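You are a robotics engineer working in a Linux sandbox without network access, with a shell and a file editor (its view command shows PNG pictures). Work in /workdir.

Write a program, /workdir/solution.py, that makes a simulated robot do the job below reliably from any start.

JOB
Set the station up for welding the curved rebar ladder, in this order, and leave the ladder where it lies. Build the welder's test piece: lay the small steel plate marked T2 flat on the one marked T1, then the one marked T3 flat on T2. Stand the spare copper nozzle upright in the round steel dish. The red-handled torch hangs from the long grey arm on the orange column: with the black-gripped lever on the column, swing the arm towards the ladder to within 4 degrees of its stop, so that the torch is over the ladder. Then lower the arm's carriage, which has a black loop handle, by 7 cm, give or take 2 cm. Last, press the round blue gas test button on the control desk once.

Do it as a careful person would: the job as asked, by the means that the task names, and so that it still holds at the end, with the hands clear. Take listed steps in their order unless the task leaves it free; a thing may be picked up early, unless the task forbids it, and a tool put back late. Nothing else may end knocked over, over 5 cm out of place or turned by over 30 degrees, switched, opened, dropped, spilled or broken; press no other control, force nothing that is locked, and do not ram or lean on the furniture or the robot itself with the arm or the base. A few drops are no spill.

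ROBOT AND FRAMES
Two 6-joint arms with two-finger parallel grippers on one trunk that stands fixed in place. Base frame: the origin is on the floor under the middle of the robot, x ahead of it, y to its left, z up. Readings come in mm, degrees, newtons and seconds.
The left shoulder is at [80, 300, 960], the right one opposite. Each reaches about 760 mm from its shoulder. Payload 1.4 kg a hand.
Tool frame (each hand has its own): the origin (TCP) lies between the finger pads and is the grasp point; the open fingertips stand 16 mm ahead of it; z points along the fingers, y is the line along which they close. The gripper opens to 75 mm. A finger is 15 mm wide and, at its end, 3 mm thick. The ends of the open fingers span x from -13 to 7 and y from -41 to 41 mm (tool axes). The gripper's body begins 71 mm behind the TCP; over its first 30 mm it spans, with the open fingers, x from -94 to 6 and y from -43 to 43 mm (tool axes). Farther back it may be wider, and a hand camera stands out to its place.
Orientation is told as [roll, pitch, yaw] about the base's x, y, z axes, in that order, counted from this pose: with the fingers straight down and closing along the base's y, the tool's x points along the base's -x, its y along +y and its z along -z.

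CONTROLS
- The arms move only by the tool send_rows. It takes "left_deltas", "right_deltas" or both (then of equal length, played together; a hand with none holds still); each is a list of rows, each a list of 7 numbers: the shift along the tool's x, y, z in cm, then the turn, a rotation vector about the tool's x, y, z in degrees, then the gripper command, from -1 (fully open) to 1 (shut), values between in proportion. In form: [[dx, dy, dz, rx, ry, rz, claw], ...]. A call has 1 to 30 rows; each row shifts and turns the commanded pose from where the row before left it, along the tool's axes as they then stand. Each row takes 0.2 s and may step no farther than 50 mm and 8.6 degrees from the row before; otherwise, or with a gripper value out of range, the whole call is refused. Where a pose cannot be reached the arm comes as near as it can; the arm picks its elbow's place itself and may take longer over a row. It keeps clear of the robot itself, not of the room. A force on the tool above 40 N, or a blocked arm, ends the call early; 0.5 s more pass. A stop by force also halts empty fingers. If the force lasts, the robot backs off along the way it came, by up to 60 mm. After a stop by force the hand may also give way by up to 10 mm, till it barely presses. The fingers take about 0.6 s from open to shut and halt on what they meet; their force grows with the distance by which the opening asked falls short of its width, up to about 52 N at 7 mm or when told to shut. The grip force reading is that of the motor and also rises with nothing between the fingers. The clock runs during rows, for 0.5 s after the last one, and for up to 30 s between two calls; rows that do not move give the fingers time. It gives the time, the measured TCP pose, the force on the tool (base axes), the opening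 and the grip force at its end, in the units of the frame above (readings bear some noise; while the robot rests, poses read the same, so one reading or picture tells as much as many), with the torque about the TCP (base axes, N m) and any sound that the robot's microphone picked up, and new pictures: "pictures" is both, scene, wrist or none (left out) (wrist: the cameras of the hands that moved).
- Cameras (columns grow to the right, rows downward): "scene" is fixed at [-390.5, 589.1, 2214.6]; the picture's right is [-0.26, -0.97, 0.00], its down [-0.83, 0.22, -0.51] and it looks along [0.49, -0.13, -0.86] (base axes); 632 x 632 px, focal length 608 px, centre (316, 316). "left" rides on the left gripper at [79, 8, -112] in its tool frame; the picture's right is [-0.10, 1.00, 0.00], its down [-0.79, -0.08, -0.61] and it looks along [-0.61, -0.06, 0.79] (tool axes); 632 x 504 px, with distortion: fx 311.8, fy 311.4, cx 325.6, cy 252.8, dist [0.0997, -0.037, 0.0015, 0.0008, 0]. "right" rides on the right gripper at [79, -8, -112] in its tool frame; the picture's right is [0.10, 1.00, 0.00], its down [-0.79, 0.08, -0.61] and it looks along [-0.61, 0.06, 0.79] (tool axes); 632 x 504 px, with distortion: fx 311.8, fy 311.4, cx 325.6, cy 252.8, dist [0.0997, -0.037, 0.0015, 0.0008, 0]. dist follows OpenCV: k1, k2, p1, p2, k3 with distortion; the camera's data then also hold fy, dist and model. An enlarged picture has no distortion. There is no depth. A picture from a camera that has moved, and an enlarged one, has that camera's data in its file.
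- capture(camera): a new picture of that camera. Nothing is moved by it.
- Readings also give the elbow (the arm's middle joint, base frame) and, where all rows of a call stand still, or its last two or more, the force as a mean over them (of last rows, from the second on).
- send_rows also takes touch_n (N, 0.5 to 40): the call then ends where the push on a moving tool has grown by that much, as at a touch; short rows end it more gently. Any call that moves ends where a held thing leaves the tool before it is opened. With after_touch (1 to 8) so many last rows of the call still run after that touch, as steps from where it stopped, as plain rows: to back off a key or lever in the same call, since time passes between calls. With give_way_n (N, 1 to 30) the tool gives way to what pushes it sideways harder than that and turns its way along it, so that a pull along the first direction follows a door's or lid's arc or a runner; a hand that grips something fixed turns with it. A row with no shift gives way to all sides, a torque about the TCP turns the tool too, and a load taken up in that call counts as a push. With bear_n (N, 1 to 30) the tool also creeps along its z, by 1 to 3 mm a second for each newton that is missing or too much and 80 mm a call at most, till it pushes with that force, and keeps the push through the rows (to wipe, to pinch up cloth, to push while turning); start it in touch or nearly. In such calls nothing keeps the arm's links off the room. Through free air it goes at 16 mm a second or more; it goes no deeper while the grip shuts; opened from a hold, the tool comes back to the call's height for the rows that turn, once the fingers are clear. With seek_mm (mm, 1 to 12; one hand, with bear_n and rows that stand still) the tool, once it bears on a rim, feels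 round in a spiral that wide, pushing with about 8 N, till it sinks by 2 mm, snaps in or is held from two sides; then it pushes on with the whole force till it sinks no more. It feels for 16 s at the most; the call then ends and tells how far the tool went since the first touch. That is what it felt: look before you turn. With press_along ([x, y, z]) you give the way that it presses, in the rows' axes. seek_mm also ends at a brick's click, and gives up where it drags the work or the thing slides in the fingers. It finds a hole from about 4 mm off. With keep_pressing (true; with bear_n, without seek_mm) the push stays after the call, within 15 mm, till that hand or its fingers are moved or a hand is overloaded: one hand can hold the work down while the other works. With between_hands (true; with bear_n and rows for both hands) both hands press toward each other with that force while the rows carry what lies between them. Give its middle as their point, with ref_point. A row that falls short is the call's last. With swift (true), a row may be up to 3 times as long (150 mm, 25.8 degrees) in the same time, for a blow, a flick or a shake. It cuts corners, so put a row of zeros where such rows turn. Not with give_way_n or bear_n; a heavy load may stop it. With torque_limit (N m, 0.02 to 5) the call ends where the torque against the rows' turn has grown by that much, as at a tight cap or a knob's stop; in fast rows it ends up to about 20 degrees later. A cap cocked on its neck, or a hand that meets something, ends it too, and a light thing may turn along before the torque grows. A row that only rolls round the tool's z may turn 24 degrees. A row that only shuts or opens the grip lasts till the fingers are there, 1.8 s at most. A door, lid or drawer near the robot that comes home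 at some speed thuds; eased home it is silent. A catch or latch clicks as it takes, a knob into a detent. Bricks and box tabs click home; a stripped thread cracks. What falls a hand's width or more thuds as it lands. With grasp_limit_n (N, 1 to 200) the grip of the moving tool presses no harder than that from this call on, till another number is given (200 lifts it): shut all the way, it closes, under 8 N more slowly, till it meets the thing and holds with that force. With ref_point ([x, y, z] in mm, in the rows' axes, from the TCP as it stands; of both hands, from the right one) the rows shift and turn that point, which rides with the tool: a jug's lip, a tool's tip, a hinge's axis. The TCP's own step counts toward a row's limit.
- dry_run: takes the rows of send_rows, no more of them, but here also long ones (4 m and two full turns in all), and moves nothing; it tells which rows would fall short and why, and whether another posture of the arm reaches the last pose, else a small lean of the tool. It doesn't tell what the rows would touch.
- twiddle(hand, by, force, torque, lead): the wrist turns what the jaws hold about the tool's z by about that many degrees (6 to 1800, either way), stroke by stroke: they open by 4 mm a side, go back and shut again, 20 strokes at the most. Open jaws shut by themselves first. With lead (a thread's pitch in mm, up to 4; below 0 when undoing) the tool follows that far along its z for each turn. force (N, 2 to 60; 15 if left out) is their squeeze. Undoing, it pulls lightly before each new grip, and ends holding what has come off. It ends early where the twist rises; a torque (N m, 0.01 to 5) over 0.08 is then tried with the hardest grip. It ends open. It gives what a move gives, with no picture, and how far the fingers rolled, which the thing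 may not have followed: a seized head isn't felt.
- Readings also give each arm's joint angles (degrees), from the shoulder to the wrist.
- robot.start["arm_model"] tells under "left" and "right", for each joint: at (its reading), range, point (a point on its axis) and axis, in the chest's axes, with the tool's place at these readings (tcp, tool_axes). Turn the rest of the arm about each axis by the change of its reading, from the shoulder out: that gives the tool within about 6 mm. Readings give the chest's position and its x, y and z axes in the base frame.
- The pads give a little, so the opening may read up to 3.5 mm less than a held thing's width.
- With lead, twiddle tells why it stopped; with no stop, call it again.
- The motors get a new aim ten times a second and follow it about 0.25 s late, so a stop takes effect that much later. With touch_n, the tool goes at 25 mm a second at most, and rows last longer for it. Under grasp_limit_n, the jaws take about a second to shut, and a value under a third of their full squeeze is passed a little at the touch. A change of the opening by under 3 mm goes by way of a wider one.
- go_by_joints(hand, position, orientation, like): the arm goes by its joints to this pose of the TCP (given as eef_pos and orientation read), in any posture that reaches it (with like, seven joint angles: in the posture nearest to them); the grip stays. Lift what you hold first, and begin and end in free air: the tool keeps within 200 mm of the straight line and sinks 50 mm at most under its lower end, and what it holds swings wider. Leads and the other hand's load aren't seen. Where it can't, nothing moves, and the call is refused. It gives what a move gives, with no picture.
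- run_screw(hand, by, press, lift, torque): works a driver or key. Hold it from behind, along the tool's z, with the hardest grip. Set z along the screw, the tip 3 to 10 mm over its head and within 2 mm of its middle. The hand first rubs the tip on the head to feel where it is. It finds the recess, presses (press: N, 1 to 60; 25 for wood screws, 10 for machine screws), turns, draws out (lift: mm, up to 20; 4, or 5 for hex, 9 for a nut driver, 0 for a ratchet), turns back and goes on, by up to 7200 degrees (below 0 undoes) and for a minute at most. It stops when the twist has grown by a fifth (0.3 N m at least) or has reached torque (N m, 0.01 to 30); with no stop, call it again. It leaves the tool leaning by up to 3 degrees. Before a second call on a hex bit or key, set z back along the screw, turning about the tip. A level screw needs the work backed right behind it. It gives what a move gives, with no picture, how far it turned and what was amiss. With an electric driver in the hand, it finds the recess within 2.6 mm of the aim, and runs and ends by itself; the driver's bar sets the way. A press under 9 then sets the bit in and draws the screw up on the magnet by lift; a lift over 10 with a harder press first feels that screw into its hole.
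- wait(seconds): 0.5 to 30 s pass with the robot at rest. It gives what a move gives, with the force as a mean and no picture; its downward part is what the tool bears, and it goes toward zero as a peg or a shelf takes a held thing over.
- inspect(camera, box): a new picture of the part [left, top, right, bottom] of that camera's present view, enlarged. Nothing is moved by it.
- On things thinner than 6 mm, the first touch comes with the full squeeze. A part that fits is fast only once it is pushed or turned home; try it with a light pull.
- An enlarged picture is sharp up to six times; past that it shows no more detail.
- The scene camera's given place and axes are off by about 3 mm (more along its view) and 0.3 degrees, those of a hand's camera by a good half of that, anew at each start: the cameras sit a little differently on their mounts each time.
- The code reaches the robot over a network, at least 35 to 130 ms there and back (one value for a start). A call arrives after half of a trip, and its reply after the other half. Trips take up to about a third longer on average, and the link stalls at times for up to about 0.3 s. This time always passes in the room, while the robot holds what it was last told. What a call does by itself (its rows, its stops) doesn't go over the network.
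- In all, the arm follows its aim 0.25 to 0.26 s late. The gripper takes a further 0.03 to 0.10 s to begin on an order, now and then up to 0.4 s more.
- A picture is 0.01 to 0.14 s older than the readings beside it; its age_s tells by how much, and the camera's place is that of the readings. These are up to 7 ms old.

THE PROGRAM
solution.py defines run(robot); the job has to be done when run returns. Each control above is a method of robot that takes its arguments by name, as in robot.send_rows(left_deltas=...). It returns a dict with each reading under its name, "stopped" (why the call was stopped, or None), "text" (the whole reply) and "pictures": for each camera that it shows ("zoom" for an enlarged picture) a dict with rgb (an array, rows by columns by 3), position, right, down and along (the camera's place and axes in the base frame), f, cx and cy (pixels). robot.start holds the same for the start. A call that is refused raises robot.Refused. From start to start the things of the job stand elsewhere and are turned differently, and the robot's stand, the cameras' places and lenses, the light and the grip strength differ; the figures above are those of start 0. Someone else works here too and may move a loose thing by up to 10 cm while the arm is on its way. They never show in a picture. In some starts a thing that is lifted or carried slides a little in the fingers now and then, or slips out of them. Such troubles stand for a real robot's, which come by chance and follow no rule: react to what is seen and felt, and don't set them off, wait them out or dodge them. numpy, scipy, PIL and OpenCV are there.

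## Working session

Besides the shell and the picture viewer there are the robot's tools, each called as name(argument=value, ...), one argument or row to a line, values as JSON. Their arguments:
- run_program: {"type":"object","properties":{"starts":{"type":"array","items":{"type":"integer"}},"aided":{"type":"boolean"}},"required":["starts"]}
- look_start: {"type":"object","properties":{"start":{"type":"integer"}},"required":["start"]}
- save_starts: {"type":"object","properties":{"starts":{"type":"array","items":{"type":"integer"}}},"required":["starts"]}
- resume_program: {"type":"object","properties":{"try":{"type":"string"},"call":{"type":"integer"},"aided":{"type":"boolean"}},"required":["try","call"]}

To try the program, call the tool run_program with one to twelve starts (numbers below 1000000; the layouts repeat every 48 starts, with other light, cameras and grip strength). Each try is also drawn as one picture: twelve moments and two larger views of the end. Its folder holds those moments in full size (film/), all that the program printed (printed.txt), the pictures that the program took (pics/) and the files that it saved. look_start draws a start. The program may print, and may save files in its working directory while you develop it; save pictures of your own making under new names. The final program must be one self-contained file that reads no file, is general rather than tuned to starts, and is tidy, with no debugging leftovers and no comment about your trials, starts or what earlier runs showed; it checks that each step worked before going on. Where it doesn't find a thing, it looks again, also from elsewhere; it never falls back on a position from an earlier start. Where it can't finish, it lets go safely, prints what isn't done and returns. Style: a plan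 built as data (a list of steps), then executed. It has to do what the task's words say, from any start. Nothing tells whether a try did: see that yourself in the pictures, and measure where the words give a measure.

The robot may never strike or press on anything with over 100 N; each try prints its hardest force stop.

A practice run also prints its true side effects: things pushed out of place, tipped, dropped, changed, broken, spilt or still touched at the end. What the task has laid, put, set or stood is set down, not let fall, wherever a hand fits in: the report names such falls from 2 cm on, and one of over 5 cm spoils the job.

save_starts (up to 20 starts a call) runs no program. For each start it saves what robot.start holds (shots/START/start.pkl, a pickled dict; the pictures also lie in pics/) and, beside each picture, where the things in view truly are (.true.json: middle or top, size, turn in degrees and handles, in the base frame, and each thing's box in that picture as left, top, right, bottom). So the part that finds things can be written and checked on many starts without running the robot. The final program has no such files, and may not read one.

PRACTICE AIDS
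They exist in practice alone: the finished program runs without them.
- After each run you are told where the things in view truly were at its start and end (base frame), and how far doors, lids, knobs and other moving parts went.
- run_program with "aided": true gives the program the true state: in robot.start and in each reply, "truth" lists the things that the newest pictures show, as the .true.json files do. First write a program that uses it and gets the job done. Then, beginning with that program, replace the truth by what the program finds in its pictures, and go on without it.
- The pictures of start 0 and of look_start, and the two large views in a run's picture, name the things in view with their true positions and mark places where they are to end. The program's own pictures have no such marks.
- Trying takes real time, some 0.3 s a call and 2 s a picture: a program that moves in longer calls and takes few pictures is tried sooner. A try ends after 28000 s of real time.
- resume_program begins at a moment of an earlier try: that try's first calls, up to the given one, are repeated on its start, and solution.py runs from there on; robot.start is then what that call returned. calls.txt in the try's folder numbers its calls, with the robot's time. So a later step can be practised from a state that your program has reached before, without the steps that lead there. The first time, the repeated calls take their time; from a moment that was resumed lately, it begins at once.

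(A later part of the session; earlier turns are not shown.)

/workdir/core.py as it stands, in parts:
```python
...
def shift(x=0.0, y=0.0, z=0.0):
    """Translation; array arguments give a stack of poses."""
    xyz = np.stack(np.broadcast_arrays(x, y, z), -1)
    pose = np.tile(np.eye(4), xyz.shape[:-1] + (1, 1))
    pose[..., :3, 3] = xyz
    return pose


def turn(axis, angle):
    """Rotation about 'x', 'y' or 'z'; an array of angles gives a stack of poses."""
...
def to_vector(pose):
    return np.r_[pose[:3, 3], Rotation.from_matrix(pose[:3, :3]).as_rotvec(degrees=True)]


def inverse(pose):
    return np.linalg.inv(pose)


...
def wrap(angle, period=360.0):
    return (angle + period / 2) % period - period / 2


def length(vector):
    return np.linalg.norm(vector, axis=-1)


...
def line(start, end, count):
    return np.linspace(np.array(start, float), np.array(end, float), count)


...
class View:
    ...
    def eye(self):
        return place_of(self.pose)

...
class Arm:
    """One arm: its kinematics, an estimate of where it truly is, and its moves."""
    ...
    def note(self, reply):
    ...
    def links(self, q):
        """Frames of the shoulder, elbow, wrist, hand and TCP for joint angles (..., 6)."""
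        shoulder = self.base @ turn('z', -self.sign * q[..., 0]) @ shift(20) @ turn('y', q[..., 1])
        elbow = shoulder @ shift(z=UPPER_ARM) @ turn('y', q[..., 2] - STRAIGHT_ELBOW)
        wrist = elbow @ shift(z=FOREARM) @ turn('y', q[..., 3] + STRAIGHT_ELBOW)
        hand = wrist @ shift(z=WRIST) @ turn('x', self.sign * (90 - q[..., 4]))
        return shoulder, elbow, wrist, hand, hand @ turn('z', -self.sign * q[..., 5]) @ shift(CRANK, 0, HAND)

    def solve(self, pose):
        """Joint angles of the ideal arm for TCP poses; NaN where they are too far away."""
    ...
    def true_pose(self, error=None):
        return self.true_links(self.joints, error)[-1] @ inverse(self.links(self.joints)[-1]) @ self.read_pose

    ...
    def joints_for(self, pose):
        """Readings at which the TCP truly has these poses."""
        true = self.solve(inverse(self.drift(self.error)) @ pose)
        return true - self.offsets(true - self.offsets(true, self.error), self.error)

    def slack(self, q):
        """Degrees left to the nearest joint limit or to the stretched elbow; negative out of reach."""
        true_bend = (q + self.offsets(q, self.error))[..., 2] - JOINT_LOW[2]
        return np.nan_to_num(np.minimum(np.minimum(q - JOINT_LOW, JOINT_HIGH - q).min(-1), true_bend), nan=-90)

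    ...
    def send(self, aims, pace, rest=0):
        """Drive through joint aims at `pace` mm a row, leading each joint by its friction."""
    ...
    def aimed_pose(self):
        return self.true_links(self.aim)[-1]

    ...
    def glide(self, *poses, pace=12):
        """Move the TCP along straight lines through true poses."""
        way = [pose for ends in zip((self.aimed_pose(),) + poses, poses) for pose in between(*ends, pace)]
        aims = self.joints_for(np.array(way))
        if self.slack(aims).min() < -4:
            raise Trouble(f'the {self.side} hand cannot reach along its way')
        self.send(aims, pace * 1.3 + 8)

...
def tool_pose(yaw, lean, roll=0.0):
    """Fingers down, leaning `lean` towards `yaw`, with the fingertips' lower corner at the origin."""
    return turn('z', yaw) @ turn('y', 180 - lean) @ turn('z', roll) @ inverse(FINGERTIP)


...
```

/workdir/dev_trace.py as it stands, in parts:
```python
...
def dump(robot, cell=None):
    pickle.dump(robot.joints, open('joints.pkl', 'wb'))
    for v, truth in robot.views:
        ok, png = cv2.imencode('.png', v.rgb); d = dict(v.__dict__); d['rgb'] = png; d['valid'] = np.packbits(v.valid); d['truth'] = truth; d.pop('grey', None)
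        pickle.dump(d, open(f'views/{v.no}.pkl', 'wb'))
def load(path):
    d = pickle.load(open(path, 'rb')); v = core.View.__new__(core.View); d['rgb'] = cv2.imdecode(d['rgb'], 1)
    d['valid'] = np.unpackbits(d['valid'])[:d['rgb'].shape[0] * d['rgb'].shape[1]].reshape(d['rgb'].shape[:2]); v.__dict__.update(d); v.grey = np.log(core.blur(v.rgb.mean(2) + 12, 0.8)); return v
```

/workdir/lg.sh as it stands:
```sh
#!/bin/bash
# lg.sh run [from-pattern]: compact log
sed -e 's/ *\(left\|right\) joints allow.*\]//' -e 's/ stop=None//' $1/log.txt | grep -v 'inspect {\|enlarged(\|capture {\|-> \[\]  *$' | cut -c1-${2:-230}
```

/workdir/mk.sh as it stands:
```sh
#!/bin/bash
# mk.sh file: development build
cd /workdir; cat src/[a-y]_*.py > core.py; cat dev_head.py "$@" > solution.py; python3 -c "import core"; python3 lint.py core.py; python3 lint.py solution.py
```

```bash
cd /workdir; ./lg.sh runs/023_start1 190 | awk '/pick\(/ && !s {s=NR} s && NR<s+130' | grep -v "park(\|view(\|locate(.*True"
```

```text
 pick( T2 Move(8 left open=66.0 lean=51 at=[4.0, 0.0, 2.0] spot=None) ) {
#22 t=42.4 left rows=2 pos=[588.1, 102.9, 1029.4] F=[2.5, -1.1, 1.8] w=66.1 g=0.0
#23 t=49.0 left rows=30 pos=[650.0, 75.2, 972.0] F=[-1.4, 1.6, 1.3] w=66.1 g=0.0
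#24 t=50.3 left rows=3 pos=[657.5, 71.5, 964.3] F=[-2.8, 1.7, 0.5] w=66.1 g=0.0
#25 t=51.1 left rows=1 pos=[654.7, 74.6, 957.6] F=[-14.2, 7.0, -3.1] w=66.1 g=0.0
#26 t=52.0 left rows=1 pos=[656.9, 71.5, 954.1] F=[-1.0, 0.9, 0.2] w=66.1 g=0.1
#27 t=52.8 left rows=1 pos=[655.9, 72.7, 958.8] F=[-2.4, 1.3, -3.1] w=66.1 g=0.1
  settle(left 3 ) -> None [2.0,0.2,1.0,0.0,0.4,0.0] calls=3 
    fit view28 <659.5 76.6 900.0 y4 t0.0> -> Fit(<662.0 76.8 899.0 y5 t0.0> sup=1.00 shown=1.00) moved [2.6,0.0,-1.0,0.0,0.0,0.4]
  home_in( left view28 T2 ) -> True  
#29 t=54.6 left rows=3 pos=[670.4, 68.6, 946.9] F=[-10.5, 5.2, -1.5] w=66.1 g=0.0
  glide(left <657.9 76.5 930.0 y-175 t129.0> ) -> None off[-0.3,-2.7,8.4] 
#30 t=55.5 left rows=1 pos=[668.4, 70.0, 935.3] F=[5.9, -3.4, 1.2] w=66.1 g=0.1
#31 t=56.3 left rows=1 pos=[671.7, 71.5, 941.5] F=[4.1, -2.1, 1.6] w=66.1 g=0.1
#32 t=57.1 left rows=1 pos=[669.2, 71.1, 930.1] F=[-4.9, 2.2, -1.1] w=66.1 g=0.1
#33 t=58.0 left rows=1 pos=[673.3, 71.8, 947.7] F=[-1.1, -0.6, -0.3] w=66.1 g=0.1
#34 t=58.9 left rows=1 pos=[668.4, 72.6, 930.7] F=[15.2, -7.4, 1.4] w=66.1 g=0.1
#35 t=59.8 left rows=1 pos=[673.8, 70.6, 957.1] F=[8.0, -4.1, 1.9] w=66.1 g=0.1
#36 t=60.6 left rows=1 pos=[667.2, 73.3, 924.1] F=[1.7, -1.3, 0.8] w=66.1 g=0.1
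  settle(left 1.50 ) -> None [13.0,2.4,6.0,-0.4,1.3,0.6] calls=7 
#37 t=61.7 left rows=2 pos=[670.3, 71.2, 921.8] F=[7.9, -3.8, 4.9] w=66.1 g=0.2
  glide(left <657.9 76.5 917.0 y-175 t129.0> pace=8) -> None off[-0.5,-0.0,-3.4] 
#38 t=62.5 left rows=1 pos=[670.2, 72.6, 922.4] F=[-0.3, 0.0, -0.3] w=66.1 g=0.1
#39 t=63.4 left rows=1 pos=[668.5, 71.5, 922.7] F=[-3.2, 1.8, -1.1] w=66.1 g=0.1
#40 t=64.2 left rows=1 pos=[670.5, 70.8, 926.1] F=[-9.9, 4.0, -2.0] w=66.1 g=0.0
  settle(left 1.50 ) -> None [-0.5,-0.4,-0.8,-0.1,0.1,0.0] calls=3 
#41 t=66.2 left rows=2 pos=[672.4, 70.5, 925.7] F=[5.1, -3.2, 2.5] w=44.3 g=53.7
#42 t=67.8 left rows=5 pos=[659.7, 74.9, 934.1] F=[-3.2, 1.9, -3.7] w=44.3 g=54.6
  glide(left <657.9 76.5 927.0 y-175 t129.0> <653.2 76.1 946.8 y-175 t129.0> pace=8) -> None off[-6.6,4.1,-20.3] 
#43 t=68.7 left rows=1 pos=[664.4, 71.7, 940.9] F=[6.1, -2.5, -3.8] w=44.3 g=54.9
#44 t=69.5 left rows=1 pos=[665.8, 70.5, 955.7] F=[2.0, -0.6, -3.5] w=44.3 g=54.6
  settle(left 4 ) -> None [-0.2,-0.5,-0.6,0.2,-0.1,-0.1] calls=2 
    fit view45 <652.9 75.6 947.3 y-175 t128.9> -> Fit(<650.7 75.5 948.9 y-175 t126.8> sup=0.87 shown=0.46) moved [0.2,0.1,-2.7,0.0,-2.0,0.0]
  check_hold( view45 ) -> None Load(T2 [11.1,0.0,14.8,-0.0,-129.1,-0.0]) 
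 } pick -> None  
 deliver( T1 ) {
  best_goal( arr(180, 4, 4) arr(180,) ) -> <575.3 -64.2 910.0 y-4 t0.0>  
  carry( <575.3 -64.2 910.0 y-4 t0.0> ) {
#46 t=71.9 left rows=11 pos=[623.6, -9.5, 982.2] F=[-2.6, 0.7, -0.8] w=0.1 g=39.9 stop=stopped in row 8 (left hand): the held thing left the tool; the commanded pose is now the measured one 
#47 go_by_joints {'hand': 'left', 'position': [623.6, -9.5, 982.2], 'orientation': [-14.8, -53.8, 13.3], 'like': [32.8, 53.3, 0.0, 41.1, 33.8, 112.7, 27.5]}
  carry( <575.3 -64.2 910.0 y-4 t0.0> ) RAISED Trouble('the left arm was stopped: stopped in row 8 (left hand): the held thing left the tool; the commanded pose is now the measured one')
 deliver( T1 ) RAISED Trouble('the left arm was stopped: stopped in row 8 (left hand): the held thing left the tool; the commanded pose is now the measured one')
put_on( T2 T1 ) RAISED Trouble('the left arm was stopped: stopped in row 8 (left hand): the held thing left the tool; the commanded pose is now the measured one')
recover( ) {
#48 t=73.6 left rows=1 pos=[622.5, -11.2, 982.2] F=[-6.5, 4.2, -1.0] w=0.1 g=40.3
#49 t=76.1 left rows=9 pos=[578.3, -9.4, 1061.4] F=[-5.8, 3.6, -4.7] w=0.1 g=40.9
 glide(left <610.8 -5.0 977.9 y-178 t126.1> <566.4 -3.4 1055.3 y-178 t126.1> ) -> None off[0.3,0.5,-3.1] 
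#50 t=77.7 left rows=2 pos=[576.9, -8.3, 1069.1] F=[-3.3, 3.7, -3.6] w=75.0 g=0.0
} recover -> None  
put_on( T2 T1 ) {
 find( T2 ) {
#51 t=84.4 left rows=30 pos=[322.1, 503.9, 1070.7] F=[4.1, 1.4, 3.3] w=75.0 g=0.1
#52 t=85.3 left rows=1 pos=[305.8, 505.8, 1069.5] F=[3.5, 3.1, 3.3] w=75.0 g=0.2
#53 t=92.1 right rows=30 pos=[541.3, -47.5, 1020.3] F=[-7.0, -5.2, -2.9] w=75.0 g=0.0
  take_note( [T2] [view54 [617.1,-4.3,900.0] 150] ) -> [T2] T2<643.8 57.2 900.0 y3 t0.0> 
 } find -> right  [3s]
 plan_move( T2 arr(180, 4, 4) arr(180,) ) -> Move(9 left open=66.0 lean=51 at=[4.0, 0.0, 2.0] spot=None)  [4s]
 find( T1 left ) {
#55 t=105.3 right rows=30 pos=[306.0, -507.0, 1066.7] F=[2.9, -1.8, 2.9] w=75.0 g=0.1
#56 t=112.3 left rows=30 pos=[526.5, 27.9, 1035.9] F=[-10.4, 7.0, -6.1] w=75.0 g=0.1
#57 t=113.3 left rows=2 pos=[513.9, -19.9, 1032.8] F=[-8.9, 7.8, -5.3] w=75.0 g=0.1
  take_note( [T1] [view58 [575.3,-64.2,900.0] 150] ) -> [T1] T1<575.6 -64.2 900.0 y6 t0.0> 
 } find -> left  
 find( T2 left ) {
#59 t=116.5 left rows=6 pos=[574.3, 86.8, 1029.8] F=[-6.9, 4.2, -3.8] w=75.0 g=0.1
  take_note( [T2] [view60 [643.8,57.2,900.0] 150] ) -> [T2] T2<644.1 57.4 900.0 y2 t0.0> 
 } find -> left  [2s]
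 plan_move( T2 arr(180, 4, 4) arr(180,) ) -> Move(9 left open=66.0 lean=51 at=[4.0, 0.0, 2.0] spot=None)  [4s]
 pick( T2 Move(9 left open=66.0 lean=51 at=[4.0, 0.0, 2.0] spot=None) ) {
#61 t=123.4 left rows=2 pos=[574.8, 87.0, 1030.2] F=[-7.0, 3.1, -3.0] w=65.9 g=0.2
#62 t=130.1 left rows=30 pos=[634.1, 54.3, 970.2] F=[-2.9, 2.0, 0.3] w=65.9 g=0.0
#63 t=131.3 left rows=3 pos=[641.4, 50.4, 969.7] F=[-1.1, 0.3, 1.5] w=65.9 g=0.1
#64 t=132.2 left rows=1 pos=[640.5, 52.9, 956.3] F=[8.8, -4.4, 2.6] w=65.9 g=0.0
#65 t=133.0 left rows=1 pos=[639.4, 51.9, 962.2] F=[-10.9, 6.2, -2.5] w=65.9 g=0.0
  settle(left 3 ) -> None [0.7,0.2,-1.3,-0.3,0.3,0.2] calls=2 
    fit view66 <644.1 57.4 900.0 y2 t0.0> -> Fit(<646.7 57.2 899.0 y3 t0.0> sup=1.00 shown=1.00) moved [2.6,-0.3,-1.0,0.0,0.0,0.2]
  home_in( left view66 T2 ) -> True  
#67 t=134.9 left rows=3 pos=[652.5, 48.8, 936.5] F=[-13.7, 6.7, -2.3] w=65.9 g=0.1
  glide(left <642.5 57.0 930.0 y-177 t129.0> ) -> None off[-1.5,-1.0,-0.4] 
#68 t=135.8 left rows=1 pos=[653.5, 51.0, 937.1] F=[-6.6, 3.4, -0.7] w=65.9 g=0.1
  settle(left 1.50 ) -> None [0.2,1.2,-0.5,0.0,0.1,0.2] calls=1 
#69 t=136.8 left rows=2 pos=[654.6, 50.4, 922.4] F=[4.3, -2.9, 1.1] w=65.9 g=0.1
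  glide(left <642.5 57.0 917.0 y-177 t129.0> pace=8) -> None off[0.6,0.7,-1.5] 
#70 t=137.6 left rows=1 pos=[652.6, 49.6, 923.0] F=[-7.4, 4.7, -2.6] w=65.9 g=0.0
#71 t=138.5 left rows=1 pos=[654.4, 48.9, 924.5] F=[4.2, -2.4, 0.2] w=65.9 g=0.1
  settle(left 1.50 ) -> None [-0.6,-0.8,-0.1,-0.0,-0.2,0.1] calls=2 
#72 t=140.2 left rows=2 pos=[654.7, 49.8, 924.5] F=[2.0, -0.9, 1.2] w=43.9 g=55.0
#73 t=141.9 left rows=5 pos=[643.9, 53.3, 944.1] F=[-14.5, 8.1, -6.4] w=43.9 g=55.2
  glide(left <642.5 57.0 927.0 y-177 t129.0> <637.8 56.8 946.8 y-177 t129.0> pace=8) -> None off[-5.7,3.8,-9.2] 
#74 t=142.7 left rows=1 pos=[649.2, 49.2, 942.1] F=[12.5, -6.6, -0.2] w=43.9 g=54.6
#75 t=143.6 left rows=1 pos=[648.5, 49.7, 944.2] F=[1.6, -0.3, -4.5] w=43.9 g=55.4
#76 t=144.4 left rows=1 pos=[648.8, 47.9, 957.8] F=[8.0, -4.8, -2.0] w=43.9 g=55.2
#77 t=145.3 left rows=1 pos=[647.6, 49.3, 952.7] F=[-3.2, 2.0, -4.4] w=43.9 g=54.8
  settle(left 4 ) -> None [2.0,-0.3,-0.8,0.1,-0.1,0.0] calls=4 
    fit view78 <636.0 56.4 945.7 y-177 t128.9> -> Fit(<635.6 56.3 943.5 y-177 t127.4> sup=1.00 shown=0.55) moved [1.9,-0.1,1.1,-0.0,-1.5,0.0]
  check_hold( view78 ) -> None Load(T2 [11.3,0.0,14.0,-0.0,-128.8,-0.0]) 
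 } pick -> None  
 deliver( T1 ) {
  best_goal( arr(180, 4, 4) arr(180,) ) -> <575.6 -64.2 910.0 y-4 t0.0>  
  carry( <575.6 -64.2 910.0 y-4 t0.0> ) {
#79 t=148.5 left rows=10 pos=[584.2, -73.9, 1000.7] F=[2.8, -3.0, 1.9] w=0.0 g=39.5 stop=stopped in row 10 (left hand): the held thing left the tool; the commanded pose is now the measured o
#80 go_by_joints {'hand': 'left', 'position': [584.2, -73.9, 1000.7], 'orientation': [-17.8, -55.1, 12.3], 'like': [40.1, 53.7, 0.0, 37.2, 36.3, 115.6, 30.2]}
  carry( <575.6 -64.2 910.0 y-4 t0.0> ) RAISED Trouble('the left arm was stopped: stopped in row 10 (left hand): the held thing left the tool; the commanded pose is now the measured one')
 deliver( T1 ) RAISED Trouble('the left arm was stopped: stopped in row 10 (left hand): the held thing left the tool; the commanded pose is now the measured one')
put_on( T2 T1 ) RAISED Trouble('the left arm was stopped: stopped in row 10 (left hand): the held thing left the tool; the commanded pose is now the measured one')
recover( ) {
#81 t=150.2 left rows=1 pos=[583.9, -73.6, 1001.5] F=[6.8, -6.2, 2.8] w=0.0 g=40.4
#82 t=152.7 left rows=9 pos=[539.5, -68.3, 1077.1] F=[-4.6, 6.2, -3.0] w=0.0 g=39.7
 glide(left <574.3 -65.5 997.9 y-180 t123.9> <529.0 -60.6 1073.6 y-180 t123.9> ) -> None off[0.9,0.1,-4.9] 
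```

```bash
cd /workdir; python3 - <<'E'
import pickle, numpy as np
np.set_printoptions(linewidth=200,suppress=True,precision=2)
for run,a,b in (('023_start18',45,70),('023_start1',29,45)):
    for n,side,led,aim,q,op,grip,k,pace in pickle.load(open(f'runs/{run}/joints.pkl','rb')):
        if a<=n<=b: print(n,'aim',aim[1:4],'led',led[1:4],'q',q[1:4],'led-q',(led-q),'miss',(aim-q)[1:4])
E
```

```text
45 aim [66.57 25.3  43.51] led [67.56 24.9  42.76] q [66.2 25.8 42.9] led-q [ 0.32  1.36 -0.9  -0.14  0.43  0.5 ] miss [ 0.37 -0.5   0.61]
46 aim [66.57 25.3  43.51] led [67.92 24.4  43.87] q [66.7 26.4 43.2] led-q [ 0.37  1.22 -2.    0.67  0.47  0.02] miss [-0.13 -1.1   0.31]
47 aim [66.57 25.3  43.51] led [67.39 23.3  44.18] q [66.9 25.3 43.4] led-q [ 0.32  0.49 -2.    0.78  0.21 -0.01] miss [-0.33 -0.    0.11]
48 aim [66.57 25.3  43.51] led [66.62 23.3  44.29] q [67.  23.  44.8] led-q [ 0.27 -0.38  0.3  -0.51 -0.21  0.05] miss [-0.43  2.3  -1.29]
49 aim [66.57 25.3  43.51] led [66.18 26.23 42.5 ] q [65.7 28.5 41.6] led-q [ 0.17  0.48 -2.27  0.9  -0.22  0.09] miss [ 0.87 -3.2   1.91]
50 aim [66.57 25.3  43.51] led [67.61 22.39 44.91] q [66.2 25.3 43.7] led-q [ 0.02  1.41 -2.91  1.21 -0.31  0.13] miss [ 0.37 -0.   -0.19]
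51 aim [66.57 25.3  43.51] led [68.12 22.39 44.65] q [67.  23.4 44.4] led-q [ 0.05  1.12 -1.01  0.25 -0.29  0.12] miss [-0.43  1.9  -0.89]
52 aim [66.57 25.3  43.51] led [67.58 24.73 43.55] q [66.9 26.2 43.3] led-q [ 0.21  0.68 -1.47  0.25 -0.34  0.08] miss [-0.33 -0.9   0.21]
53 aim [64.67 32.03 38.67] led [65.08 31.67 38.5 ] q [65.1 31.6 38.6] led-q [ 0.13 -0.02  0.07 -0.1  -0.02  0.3 ] miss [-0.43  0.43  0.07]
54 aim [64.67 32.03 38.67] led [64.65 32.1  38.93] q [64.8 32.3 38.1] led-q [ 0.32 -0.15 -0.2   0.83  0.58  0.53] miss [-0.13 -0.27  0.57]
55 aim [64.67 32.03 38.67] led [64.52 31.19 39.64] q [64.5 31.7 39.7] led-q [ 0.17  0.02 -0.51 -0.06  0.53  0.21] miss [ 0.17  0.33 -1.03]
56 aim [64.67 32.03 38.67] led [64.99 32.13 38.11] q [64.4 32.  38.8] led-q [ 0.09  0.59  0.13 -0.69  0.38  0.3 ] miss [ 0.27  0.03 -0.13]
57 aim [64.67 32.03 38.67] led [65.54 32.2  37.99] q [64.1 33.8 37.1] led-q [ 0.21  1.44 -1.6   0.89  0.37  0.24] miss [ 0.57 -1.77  1.57]
58 aim [64.67 32.03 38.67] led [66.36 29.8  40.06] q [65.  31.6 39. ] led-q [ 0.23  1.36 -1.8   1.06  0.44  0.19] miss [-0.33  0.43 -0.33]
59 aim [64.67 32.03 38.67] led [65.9 30.4 39.6] q [65.1 31.2 39.4] led-q [ 0.31  0.8  -0.8   0.2   0.51  0.15] miss [-0.43  0.83 -0.73]
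60 aim [64.67 32.03 38.67] led [65.9 30.4 39.6] q [64.7 32.1 38.5] led-q [ 0.21  1.2  -1.7   1.1   0.51 -0.15] miss [-0.03 -0.07  0.17]
61 aim [68.4  17.69 49.44] led [69.76 18.06 50.5 ] q [67.1 24.3 47.6] led-q [-0.    2.66 -6.24  2.9  -0.13  0.13] miss [ 1.3  -6.61  1.84]
62 aim [68.4  17.69 49.44] led [70.48 18.06 51.66] q [69.  20.4 50.4] led-q [-0.13  1.48 -2.34  1.26 -0.26  0.46] miss [-0.6  -2.71 -0.96]
63 aim [68.4  17.69 49.44] led [68.71 18.06 49.89] q [68.6 20.9 50.6] led-q [-0.13  0.11 -2.84 -0.71 -0.26  0.42] miss [-0.2  -3.21 -1.16]
64 aim [68.4  17.69 49.44] led [68.33 18.06 48.9 ] q [66.6 24.3 48.4] led-q [-0.22  1.73 -6.24  0.5  -0.76  0.26] miss [ 1.8  -6.61  1.04]
65 aim [68.4  17.69 49.44] led [69.84 18.06 50.05] q [67.4 23.4 49.2] led-q [-0.07  2.44 -5.34  0.85 -0.79  0.25] miss [ 1.   -5.71  0.24]
66 aim [68.4  17.69 49.44] led [69.86 18.06 50.  ] q [67.2 24.  48.6] led-q [ 0.08  2.66 -5.94  1.4  -0.83  0.3 ] miss [ 1.2  -6.31  0.84]
67 aim [68.4  17.69 49.44] led [69.91 18.06 50.26] q [68.4 21.4 50.1] led-q [ 0.05  1.51 -3.34  0.16 -0.73  0.33] miss [ 0.   -3.71 -0.66]
68 aim [68.4  17.69 49.44] led [69.5  18.06 49.48] q [68.4 21.7 49.6] led-q [ 0.13  1.1  -3.64 -0.12 -0.75  0.37] miss [ 0.   -4.01 -0.16]
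70 aim [54.83 41.02 42.86] led [55.4  34.7  43.05] q [56.4 36.3 44.8] led-q [ 0.24 -1.   -1.6  -1.75 -1.33 -0.13] miss [-1.57  4.72 -1.94]
29 aim [59.09 38.51 33.03] led [59.1  37.58 33.41] q [58.4 38.3 33. ] led-q [-0.21  0.7  -0.72  0.41 -0.15 -0.6 ] miss [0.69 0.21 0.03]
30 aim [59.09 38.51 33.03] led [59.8  38.43 33.56] q [59.  39.1 33. ] led-q [-0.36  0.8  -0.67  0.56 -0.02 -0.51] miss [ 0.09 -0.59  0.03]
31 aim [59.09 38.51 33.03] led [59.89 37.2  33.66] q [59.3 37.5 33.6] led-q [-0.31  0.59 -0.3   0.06  0.07 -0.16] miss [-0.21  1.01 -0.57]
32 aim [59.09 38.51 33.03] led [59.31 38.85 32.88] q [59.5 39.1 32.9] led-q [-0.27 -0.19 -0.25 -0.02  0.14  0.09] miss [-0.41 -0.59  0.13]
33 aim [59.09 38.51 33.03] led [58.46 37.62 33.14] q [59.2 36.8 33.7] led-q [-0.18 -0.74  0.82 -0.56  0.18 -0.11] miss [-0.11  1.71 -0.67]
34 aim [59.09 38.51 33.03] led [58.32 39.96 32.33] q [58.9 40.1 32.5] led-q [-0.03 -0.58 -0.14 -0.17  0.22 -0.26] miss [ 0.19 -1.59  0.53]
35 aim [59.09 38.51 33.03] led [58.59 37.75 33.06] q [58.6 36.4 33.7] led-q [ 0.03 -0.01  1.35 -0.64  0.25 -0.27] miss [ 0.49  2.11 -0.67]
36 aim [59.09 38.51 33.03] led [59.2  40.36 32.23] q [59.1 41.  32. ] led-q [ 0.09  0.1  -0.64  0.23  0.18 -0.19] miss [-0.01 -2.49  1.03]
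37 aim [58.65 42.31 29.67] led [58.57 44.28 28.83] q [58.7 43.  29.2] led-q [ 0.03 -0.13  1.28 -0.37  0.2  -0.16] miss [-0.05 -0.69  0.47]
38 aim [58.65 42.31 29.67] led [58.52 42.95 29.81] q [58.4 43.5 28.9] led-q [-0.    0.12 -0.55  0.91 -0.06  0.06] miss [ 0.25 -1.19  0.77]
39 aim [58.65 42.31 29.67] led [59.53 41.75 30.58] q [58.4 43.2 29.5] led-q [ 0.2   1.13 -1.45  1.08  0.05  0.05] miss [ 0.25 -0.89  0.17]
40 aim [58.65 42.31 29.67] led [59.87 40.86 30.76] q [59.  41.4 30.4] led-q [ 0.07  0.87 -0.54  0.36  0.03  0.04] miss [-0.35  0.91 -0.73]
41 aim [58.65 42.31 29.67] led [59.87 40.86 30.76] q [59.8 40.1 30.9] led-q [ 0.07  0.07  0.76 -0.14  0.03 -0.06] miss [-1.15  2.21 -1.23]
42 aim [58.15 36.42 36.11] led [58.53 34.98 37.19] q [59.9 35.8 38.7] led-q [ 0.37 -1.37 -0.82 -1.51  0.56  0.11] miss [-1.75  0.62 -2.59]
43 aim [58.15 36.42 36.11] led [56.78 36.24 34.1 ] q [59.4 36.3 36.7] led-q [ 0.45 -2.62 -0.06 -2.6   0.64  0.17] miss [-1.25  0.12 -0.59]
44 aim [58.15 36.42 36.11] led [55.54 36.36 33.51] q [57.9 37.  35.6] led-q [ 0.53 -2.36 -0.64 -2.09  0.83  0.22] miss [ 0.25 -0.58  0.51]
```

```bash
cd /workdir; cat dev_head.py; cat > e7.py <<'E'
import traceback, pickle
def run(robot):
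    arm = core.Arm(robot, 'left'); C = core
    np.set_printoptions(linewidth=200,suppress=True,precision=2)
    try:
        for r, lean in ((610, 51), (655, 54)):
            pose = C.shift(60 + r, 300, 1010) @ C.tool_pose(0, lean)
            q = arm.joints_for(pose); print('aim', q)
            arm.send(C.line(arm.aim, q, 20)[1:], 45)
            def show(tag): print(tag, 'led-q', (arm.led - arm.joints)[1:4], 'q', arm.joints[1:4], 'off', C.to_vector(C.inverse(arm.command) @ arm.read_pose), 'z', arm.read_pose[2, 3].round(1), 'fk', C.to_vector(C.inverse(arm.links(arm.joints)[-1]) @ arm.read_pose)[:3])
            show('go')
            for k in range(3): arm.send([], 0, rest=1); show('rest')
            for dz in (-1, -1, -1, -1, -3, -3, -3, 1, 1, 1, 1, 3, 3, 3, 3):
                new = C.shift(z=dz) @ arm.command; st = C.to_vector(C.inverse(arm.command) @ new)
                arm.note(robot.send_rows(left_deltas=[[*(st[:3] / 10), *st[3:], -1]])); arm.command = new; arm.led = arm.solve(new); show(f'dz {dz}')
            arm.aim = arm.led.copy(); arm.lead[:] = 0
    except Exception: print(traceback.format_exc())
E
./mk.sh e7.py
```

```text
import sys, os, pickle, time
sys.path.insert(0, '/workdir')
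from core import *
import core
from devlog import Log
import dev_trace
```

run_program(
  starts=[12],
)

```text
start 12: the program ran to its end; ended at 19 s after 20 calls; force stops 0; side effects: none; picture: runs/024_start12/film.png
truly, at the start (base frame, mm): steel test coupon middle [542.0, 123.0, 905.0], turned 130.0 degrees; steel test coupon middle [637.0, 35.0, 905.0], turned -8.0 degrees; steel test coupon middle [470.0, -67.0, 905.0], turned 134.0 degrees; copper gas nozzle middle [675.0, -481.0, 936.0], turned -180.0 degrees; steel parts dish middle [668.0, -344.0, 921.0], turned 111.0 degrees; torch swing lever middle [273.0, 952.0, 1192.0], turned to 25.0 degrees (shut 0.0, open 32.0); torch lift carriage middle [279.0, 909.0, 1257.0], slid to 90.0 (shut -8.0, open 100.0); gas test button middle [18.0, 725.0, 930.0], slid to -0.0 (shut 0.0, open 5.0); curved rebar ladder middle [1295.0, -295.0, 913.0], turned 180.0 degrees; wire brush middle [605.0, 460.0, 920.0], turned -87.0 degrees; spanner middle [665.0, 390.0, 904.0], turned -96.0 degrees
truly, at the end (base frame, mm): steel test coupon middle [542.0, 123.0, 905.0], turned 130.0 degrees; steel test coupon middle [637.0, 35.0, 905.0], turned -8.0 degrees; steel test coupon middle [470.0, -67.0, 905.0], turned 134.0 degrees; copper gas nozzle middle [675.0, -481.0, 936.0], turned -180.0 degrees; steel parts dish middle [668.0, -344.0, 921.0], turned 111.0 degrees; torch swing lever middle [273.0, 952.0, 1192.0], turned to 25.0 degrees (shut 0.0, open 32.0); torch lift carriage middle [279.0, 909.0, 1257.0], slid to 90.0 (shut -8.0, open 100.0); gas test button middle [18.0, 725.0, 930.0], slid to -0.0 (shut 0.0, open 5.0); curved rebar ladder middle [1295.0, -295.0, 913.0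], turned 180.0 degrees; spanner middle [665.0, 390.0, 904.0], turned -96.0 degrees; wire brush middle [605.0, 460.0, 920.0], turned -87.0 degrees; near outer centring finger middle [779.0, 189.0, 904.0], slid to 0.0 (shut 0.0, open 170.0); ribbed cross bar middle [770.0, -50.0, 904.0], turned -91.0 degrees; ribbed cross bar middle [740.0, -62.0, 904.0], turned -89.0 degrees; ribbed cross bar middle [710.0, -74.0, 904.0], turned -88.0 degrees
truly, parts that move: torch swing lever turns from 0 (shut) to 32 (open) degrees: 25 at the start, 25 to 25 on the way, 25 at the end; torch lift carriage slides from -8 (shut) to 100 (open) mm: 90 at the start, 90 to 90 on the way, 90 at the end; gas test button slides from 0 (shut) to 5 (open) mm: -0 at the start, -0 to -0 on the way, -0 at the end; near outer centring finger slides from 0 (shut) to 170 (open) mm: 0 at the start, 0 to 0 on the way, 0 at the end
 [42.2 52.  35. ] off [-1.08  1.36  0.05 -0.2   0.35  0.02] z 1012.0 fk [-0.53 -0.43 -0.35]
dz 1 led-q [-0.62  1.09 -0.82] q [42.2 52.  35. ] off [-0.3   1.36  0.68 -0.2   0.35  0.02] z 1012.0 fk [-0.53 -0.36 -0.35]
dz 1 led-q [-0.56  0.76 -0.55] q [42.2 52.  35. ] off [ 0.54  1.17  1.23 -0.2   0.35  0.02] z 1012.0 fk [-0.47  0.5  -0.43]
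dz 1 led-q [-0.51  0.54 -0.38] q [42.2 51.9 35.1] off [ 1.4   1.18  1.92 -0.2   0.35  0.02] z 1011.9 fk [-0.1   0.5  -0.04]
dz 1 led-q [-0.45  0.2  -0.11] q [42.2 51.9 35.1] off [ 2.02  1.38  2.42 -0.2   0.35  0.02] z 1012.1 fk [-0.26 -0.43 -0.16]
dz 3 led-q [-0.26 -0.01  0.12] q [42.2 51.1 35.7] off [ 1.77  1.47  1.45 -0.2   0.15  0.02] z 1015.9 fk [ 0.31 -0.33 -0.51]
dz 3 led-q [-0.05 -0.27  0.26] q [42.2 50.3 36.4] off [ 0.73  1.37  0.99 -0.2   0.05  0.02] z 1020.0 fk [-0.37 -0.36 -0.24]
dz 3 led-q [ 0.19 -0.66  0.53] q [42.2 49.6 37. ] off [ 1.28  1.27  0.79 -0.2  -0.05  0.02] z 1022.7 fk [ 0.22 -0.45 -0.03]
dz 3 led-q [ 0.24 -0.    0.31] q [42.4 47.8 38.1] off [-3.51  1.14 -2.03 -0.2  -0.55  0.02] z 1031.2 fk [-0.48 -0.56 -0.5 ]
aim [-0. nan nan nan 90. -0.]
  r = _umath_linalg.det(a, signature=signature)
Traceback (most recent call last):
  File "solution.py", line 15, in run
    arm.send(C.line(arm.aim, q, 20)[1:], 45)
    ~~~~~~~~^^^^^^^^^^^^^^^^^^^^^^^^^^^^^^^^
  File "/workdir/core.py", line 435, in send
    steps = np.array([to_vector(step) for step in inverse(poses[:-1]) @ poses[1:]])
                      ~~~~~~~~~^^^^^^
  File "/workdir/core.py", line 53, in to_vector
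    return np.r_[pose[:3, 3], Rotation.from_matrix(pose[:3, :3]).as_rotvec(degrees=True)]
                              ~~~~~~~~~~~~~~~~~~~~^^^^^^^^^^^^^^
  File "scipy/spatial/transform/_rotation.pyx", line 1159, in scipy.spatial.transform._rotation.Rotation.from_matrix
numpy.linalg.LinAlgError: SVD did not converge
```

```bash
cd /workdir; head -21 runs/024_start12/printed.txt
```

```text
aim [-0.   41.97 49.26 37.78 90.   -0.  ]
go led-q [ 0.19  0.44 -1.07] q [42.2 48.5 38.6] off [-0.22  1.44 -3.88 -0.2   0.35  0.02] z 1026.8 fk [-0.35 -0.26 -0.53]
rest led-q [ 0.29  0.44 -1.07] q [42.1 48.5 38.6] off [-0.46  1.34 -4.07 -0.2   0.35  0.02] z 1027.1 fk [ 0.13 -0.36  0.01]
rest led-q [ 0.29  0.44 -1.07] q [42.1 48.5 38.6] off [-0.52  1.34 -3.99 -0.2   0.35  0.02] z 1027.1 fk [ 0.07 -0.36  0.09]
rest led-q [ 0.19  0.54 -1.07] q [42.2 48.4 38.6] off [-0.72  1.34 -3.9  -0.2   0.25  0.02] z 1027.2 fk [-0.16 -0.36 -0.28]
dz -1 led-q [ 0.11  0.91 -1.26] q [42.2 48.4 38.5] off [-1.49  1.33 -4.39 -0.2   0.25  0.02] z 1027.1 fk [ 0.27 -0.36 -0.21]
dz -1 led-q [ 0.03  0.97 -0.85] q [42.2 48.7 37.8] off [-4.    1.23 -3.97 -0.2  -0.25  0.02] z 1027.8 fk [-0.6  -0.46 -0.52]
dz -1 led-q [-0.05  1.03 -0.84] q [42.2 49.  37.5] off [-3.07  1.23 -3.22 -0.2  -0.15  0.02] z 1025.6 fk [ 0.29 -0.45 -0.18]
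dz -1 led-q [-0.12  0.89 -0.72] q [42.2 49.5 37.1] off [-2.4   1.44 -2.3  -0.2  -0.05  0.02] z 1023.5 fk [-0.06 -0.33 -0.26]
dz -3 led-q [-0.32  0.53 -0.76] q [42.2 50.9 36.3] off [ 1.53  0.96 -0.16 -0.2   0.45  0.02] z 1016.1 fk [-0.25  0.29 -0.51]
dz -3 led-q [-0.51  0.94 -0.88] q [42.2 51.5 35.6] off [ 0.77  0.96 -0.   -0.2   0.45  0.02] z 1013.6 fk [ 0.01  0.3  -0.55]
dz -3 led-q [-0.67  1.41 -1.09] q [42.2 52.  35. ] off [-1.08  1.36  0.05 -0.2   0.35  0.02] z 1012.0 fk [-0.53 -0.43 -0.35]
dz 1 led-q [-0.62  1.09 -0.82] q [42.2 52.  35. ] off [-0.3   1.36  0.68 -0.2   0.35  0.02] z 1012.0 fk [-0.53 -0.36 -0.35]
dz 1 led-q [-0.56  0.76 -0.55] q [42.2 52.  35. ] off [ 0.54  1.17  1.23 -0.2   0.35  0.02] z 1012.0 fk [-0.47  0.5  -0.43]
dz 1 led-q [-0.51  0.54 -0.38] q [42.2 51.9 35.1] off [ 1.4   1.18  1.92 -0.2   0.35  0.02] z 1011.9 fk [-0.1   0.5  -0.04]
dz 1 led-q [-0.45  0.2  -0.11] q [42.2 51.9 35.1] off [ 2.02  1.38  2.42 -0.2   0.35  0.02] z 1012.1 fk [-0.26 -0.43 -0.16]
dz 3 led-q [-0.26 -0.01  0.12] q [42.2 51.1 35.7] off [ 1.77  1.47  1.45 -0.2   0.15  0.02] z 1015.9 fk [ 0.31 -0.33 -0.51]
dz 3 led-q [-0.05 -0.27  0.26] q [42.2 50.3 36.4] off [ 0.73  1.37  0.99 -0.2   0.05  0.02] z 1020.0 fk [-0.37 -0.36 -0.24]
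dz 3 led-q [ 0.19 -0.66  0.53] q [42.2 49.6 37. ] off [ 1.28  1.27  0.79 -0.2  -0.05  0.02] z 1022.7 fk [ 0.22 -0.45 -0.03]
dz 3 led-q [ 0.24 -0.    0.31] q [42.4 47.8 38.1] off [-3.51  1.14 -2.03 -0.2  -0.55  0.02] z 1031.2 fk [-0.48 -0.56 -0.5 ]
aim [-0. nan nan nan 90. -0.]
```

```bash
cd /workdir; cat > e7.py <<'E'
import traceback, pickle
from scipy.optimize import lsq_linear
C = core
def dls(arm, damping):
    W = np.array([1, 1, 1, 3, 3, 3])
    def where(q): return arm.links(q)[-1]
    here = where(arm.joints)
    J = np.array([C.to_vector(C.inverse(here) @ p) for p in where(arm.joints + 0.1 * np.eye(6))]).T * 10 * W[:, None]
    e = C.to_vector(C.inverse(arm.true_pose()) @ arm.aimed_pose()) * W
    return lsq_linear(np.r_[J, damping * np.eye(6)], np.r_[e, np.zeros(6)], (C.JOINT_LOW - arm.led, C.JOINT_HIGH - arm.led)).x
def settle(arm, within, variant, trace):
    for attempt in range(8):
        off = C.to_vector(C.inverse(arm.aimed_pose()) @ arm.true_pose())
        trace.append((C.length(off[:3]), (arm.true_pose() - arm.aimed_pose())[2, 3]))
        if (C.length(off[:3]) < within and C.length(off[3:]) < within) or attempt == 7: break
        damping, gain, lead, decay = variant
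        miss = arm.aim - arm.joints if damping == 0 else dls(arm, damping)
        arm.trim = (arm.trim + gain * miss) / max(abs(arm.trim + gain * miss).max() / 6, 1)
        arm.lead = np.clip(arm.lead + lead * decay ** attempt * miss, -C.FRICTION, C.FRICTION)
        arm.send([arm.aim], 25)
def run(robot):
    arm = core.Arm(robot, 'left')
    np.set_printoptions(linewidth=200,suppress=True,precision=2)
    rng = np.random.default_rng(1); poses = []
    while len(poses) < 14:
        r = (rng.uniform(420, 560) if len(poses) % 3 == 0 else rng.uniform(590, 650)); lean = np.interp(r, (420, 560, 640), (20, 44, 54))
        az = rng.uniform(-35, 0)
        pose = C.shift(60, 300, 985) @ C.turn('z', az) @ C.shift(r) @ C.tool_pose(rng.uniform(-12, 12), lean)
        if arm.slack(arm.joints_for(C.shift(z=26) @ pose)) > 1: poses.append(pose)
    print([round(arm.joints_for(p)[2]) for p in poses])
    try:
        out = {}
        for variant in VARIANTS:
            traces = []
            for pose in poses:
                q = arm.joints_for(C.shift(z=26) @ pose)
                arm.send(np.r_[C.line(arm.aim, q + (3, -8, 12, 0, 0, 0), 8)[1:], C.line(q + (3, -8, 12, 0, 0, 0), q, 5)[1:]], 45)
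                for dz, within in ((26, 3), (13, 1.5), (0, 1.5)):
                    if dz < 26: arm.glide(C.shift(z=dz) @ pose)
                    traces.append([]); settle(arm, within, variant, traces[-1])
            out[variant] = traces
            last = np.array([t[-1][0] for k, t in enumerate(traces) if k % 3]); worst = np.array([max(abs(z) for _, z in t[1:] or [(0, 0)]) for k, t in enumerate(traces) if k % 3])
            print(variant, 'calls', np.mean([len(t) - 1 for t in traces]).round(2), 'final', np.sort(last)[-6:], 'mean', last.mean().round(2), 'worst z', np.sort(worst)[-6:])
        pickle.dump(out, open('out.pkl', 'wb'))
    except Exception: print(traceback.format_exc())
VARIANTS = [(0, 1, 5, .6), (1.5, 1, 5, .6), (1.5, .7, 2, .7), (1.5, 1, 0, 0), (1.5, .6, 0, 0)]
E
./mk.sh e7.py
```

```text
(no output)
```

run_program(
  starts=[1],
)

```text
start 1: the program ran to its end; ended at 826 s after 751 calls; force stops 0; side effects: none; picture: runs/025_start1/film.png
truly, at the start (base frame, mm): steel test coupon middle [673.0, 72.0, 905.0], turned 5.0 degrees; steel test coupon middle [590.0, -70.0, 905.0], turned -174.0 degrees; steel test coupon middle [562.0, -209.0, 905.0], turned -70.0 degrees; copper gas nozzle middle [636.0, -455.0, 936.0], turned 126.0 degrees; steel parts dish middle [563.0, -344.0, 921.0], turned -2.0 degrees; torch swing lever middle [473.0, 852.0, 1192.0], turned to 25.0 degrees (shut 0.0, open 32.0); torch lift carriage middle [479.0, 809.0, 1257.0], slid to 90.0 (shut -8.0, open 100.0); gas test button middle [218.0, 625.0, 930.0], slid to -0.0 (shut 0.0, open 5.0); curved rebar ladder middle [1495.0, -395.0, 913.0], turned 180.0 degrees; weld button middle [310.0, 625.0, 930.0], slid to -0.0 (shut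 0.0, open 5.0); ribbed cross bar middle [666.0, -174.0, 904.0], turned -88.0 degrees; wire brush middle [805.0, 360.0, 920.0], turned -87.0 degrees; ribbed cross bar middle [696.0, -162.0, 904.0], turned -89.0 degrees; bend button middle [126.0, 625.0, 930.0], slid to -0.0 (shut 0.0, open 5.0); pusher valve knob middle [310.0, 715.0, 938.0], turned to 0.0 degrees (shut 0.0, open 76.0); ribbed cross bar middle [726.0, -150.0, 904.0], turned -91.0 degrees
truly, at the end (base frame, mm): steel test coupon middle [673.0, 72.0, 905.0], turned 5.0 degrees; steel test coupon middle [590.0, -70.0, 905.0], turned -174.0 degrees; steel test coupon middle [562.0, -209.0, 905.0], turned -70.0 degrees; copper gas nozzle middle [636.0, -455.0, 936.0], turned 126.0 degrees; steel parts dish middle [563.0, -344.0, 921.0], turned -2.0 degrees; torch swing lever middle [473.0, 852.0, 1192.0], turned to 25.0 degrees (shut 0.0, open 32.0); torch lift carriage middle [479.0, 809.0, 1257.0], slid to 90.0 (shut -8.0, open 100.0); gas test button middle [218.0, 625.0, 930.0], slid to -0.0 (shut 0.0, open 5.0); curved rebar ladder middle [1495.0, -395.0, 913.0], turned 180.0 degrees; wire brush middle [805.0, 360.0, 920.0], turned -87.0 degrees; spanner middle [865.0, 290.0, 904.0], turned -96.0 degrees; ribbed cross bar middle [726.0, -150.0, 904.0], turned -91.0 degrees; ribbed cross bar middle [696.0, -162.0, 904.0], turned -89.0 degrees; ribbed cross bar middle [666.0, -174.0, 904.0], turned -88.0 degrees; near outer centring finger middle [979.0, 89.0, 904.0], slid to 0.0 (shut 0.0, open 170.0)
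truly, parts that move: torch swing lever turns from 0 (shut) to 32 (open) degrees: 25 at the start, 25 to 25 on the way, 25 at the end; torch lift carriage slides from -8 (shut) to 100 (open) mm: 90 at the start, 90 to 90 on the way, 90 at the end; gas test button slides from 0 (shut) to 5 (open) mm: -0 at the start, -0 to -0 on the way, -0 at the end; weld button slides from 0 (shut) to 5 (open) mm: -0 at the start, -0 to -0 on the way, -0 at the end; bend button slides from 0 (shut) to 5 (open) mm: -0 at the start, -0 to -0 on the way, -0 at the end; pusher valve knob turns from 0 (shut) to 76 (open) degrees: 0 at the start, 0 to 0 on the way, 0 at the end; near outer centring finger slides from 0 (shut) to 170 (open) mm: 0 at the start, 0 to 0 on the way, 0 at the end
[65, 43, 48, 68, 55, 54, 67, 54, 43, 66, 53, 47, 68, 57]
(0, 1, 5, 0.6) calls 2.79 final [1.48 1.49 2.06 2.81 6.08 9.07] mean 1.68 worst z [ 6.72  7.78  9.07 10.27 10.63 11.43]
(1.5, 1, 5, 0.6) calls 2.79 final [ 1.45  1.46  2.39  2.99  4.36 10.99] mean 1.62 worst z [ 4.58  4.93  6.09  6.23  6.93 10.97]
(1.5, 0.7, 2, 0.7) calls 2.21 final [1.43 1.44 1.44 1.47 2.68 2.81] mean 1.05 worst z [4.63 5.13 6.69 7.63 8.73 9.33]
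(1.5, 1, 0, 0) calls 2.38 final [1.43 1.47 1.5  1.73 2.12 4.64] mean 1.25 worst z [6.68 6.83 7.73 7.77 8.43 9.02]
(1.5, 0.6, 0, 0) calls 2.69 final [1.19 1.24 1.29 1.44 2.35 2.83] mean 1.07 worst z [4.62 5.37 5.57 7.07 7.42 8.18]
```

```bash
cd /workdir; cat t15.py; python3 - <<'E'
import json, glob, numpy as np, core
from core import *
for s in range(36):
    fs=glob.glob(f'shots/{s}/**/*scene*.true.json',recursive=True)
    T=json.load(open(fs[0])); T=T if isinstance(T,list) else T.get('things',T)
    out=[]
    for k,t in enumerate([t for t in T if 'coupon' in t['name']]):
        c=np.array(t['centre'][:2]); d=min((c-(60,y) for y in (300,-300)),key=length)
        if length(d)>625: out.append(f"#{k} r={length(d):.0f} skew={wrap(t['yaw']-np.degrees(np.arctan2(d[1],d[0])),180):.0f}")
    for t in T:
        if 'nozzle' in t['name'] or 'dish' in t['name']:
            c=np.array(t['centre'][:2]); d=min((c-(60,y) for y in (300,-300)),key=length)
            if length(d)>640: out.append(f"{t['name'][-6:]} r={length(d):.0f}")
    if out: print(s,out)
E
```

```text
from core import *
import pickle,time,sys
from t2 import stat
from tab import things
class Rb:
    class Refused(Exception): pass
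    def go_by_joints(self, **k): raise self.Refused()
class Tb:
    def bare_around(self,x,y): return np.full(len(x),100.)
def make(s):
    p,yaw=stat(s)
    rb=Rb();rb.start=pickle.load(open(f'shots/{s}/start.pkl','rb'))
    c=Cell(rb);c.station=flat(*p,0,yaw);c.table=Tb();c.boom=Boom(25,1258)
    th=things(s);cs=[t for t in th if 'coupon' in t['name']]
    for n,t in zip(['T2','T1','T3'],cs): c.places[n]=flat(*t['centre'][:2],900,t['yaw'])
    for t in th:
        for n in('nozzle','dish'):
            if n in t['name']: c.places[n]=shift(*t['centre'][:2],900)
    return c
def lean(g): return round(np.degrees(np.arccos(-g[2,2])))
def solve(c, n, b):
    o=[]
    for leg in range(4):
        tgt=b; m=plan_move(c,n,*goals_on(c,b))
        if m is None and not is_level(c.places[n]): tgt=None; m=plan_move(c,n,*goals_aside(c,n,c.places[n]))
        if m is None:
            try:
                if n not in PLATES: raise Trouble()
                arm,tool,way=plan_drag(c,n); o.append(f'{n}:DRAG {arm.side[0]} L{lean(tool)} {way[:2].round()}'); c.places[n]=shift(*way)@c.places[n]; continue
            except Trouble:
                o.append(n+':NONE');c.places[n]=c.places[b]@shift(z=10);break
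        c.load=Load(m.arm,n,inverse(m.tool),m.opening)
        goal=m.spot if m.spot is not None else best_goal(c,*(goals_on(c,b) if tgt else goals_aside(c,n,c.places[n])))
        c.load=None
        e=to_vector(inverse(c.places[b])@goal); done = m.spot is None and tgt
        o.append(f"{n[:2]}:{m.arm.side[0]}{int(m.opening)} L{lean(m.tool)} c{m.cost:.0f}"+(f" y{abs(wrap(e[5],180))*(b!='dish'):.0f} d{length(e[:2]):.0f}" if done else ' >>' + ('' if is_level(goal) else 'ly')))
        c.places[n]=goal
        if done: break
    return o
if __name__=='__main__':
  for s in (map(int,sys.argv[1:]) if sys.argv[1:] else range(36)):
    c=make(s if s not in(17,19) else s+48);o=[];t=time.time()
    for n,b in (('T2','T1'),('T3','T2'),('nozzle','dish')): o+=solve(c,n,b)
    print(s,' | '.join(o),f'{time.time()-t:.0f}s',flush=True)
1 ['#0 r=654 skew=25']
4 ['nozzle r=669']
6 ['#0 r=633 skew=7', 'nozzle r=667']
7 ['s dish r=703']
10 ['nozzle r=679']
12 ['#1 r=635 skew=17', 'nozzle r=641']
17 ['nozzle r=646']
18 ['#0 r=669 skew=-35', 's dish r=641']
22 ['s dish r=671']
23 ['#0 r=653 skew=59', '#1 r=676 skew=30', '#2 r=663 skew=-4', 'nozzle r=700', 's dish r=666']
24 ['#0 r=639 skew=8']
27 ['#0 r=673 skew=68', '#1 r=654 skew=52', '#2 r=721 skew=48']
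28 ['#1 r=644 skew=67', 'nozzle r=681']
30 ['#1 r=630 skew=5']
32 ['#0 r=678 skew=-86', 'nozzle r=670']
33 ['#0 r=659 skew=69', '#1 r=626 skew=25']
35 ['s dish r=655']
```

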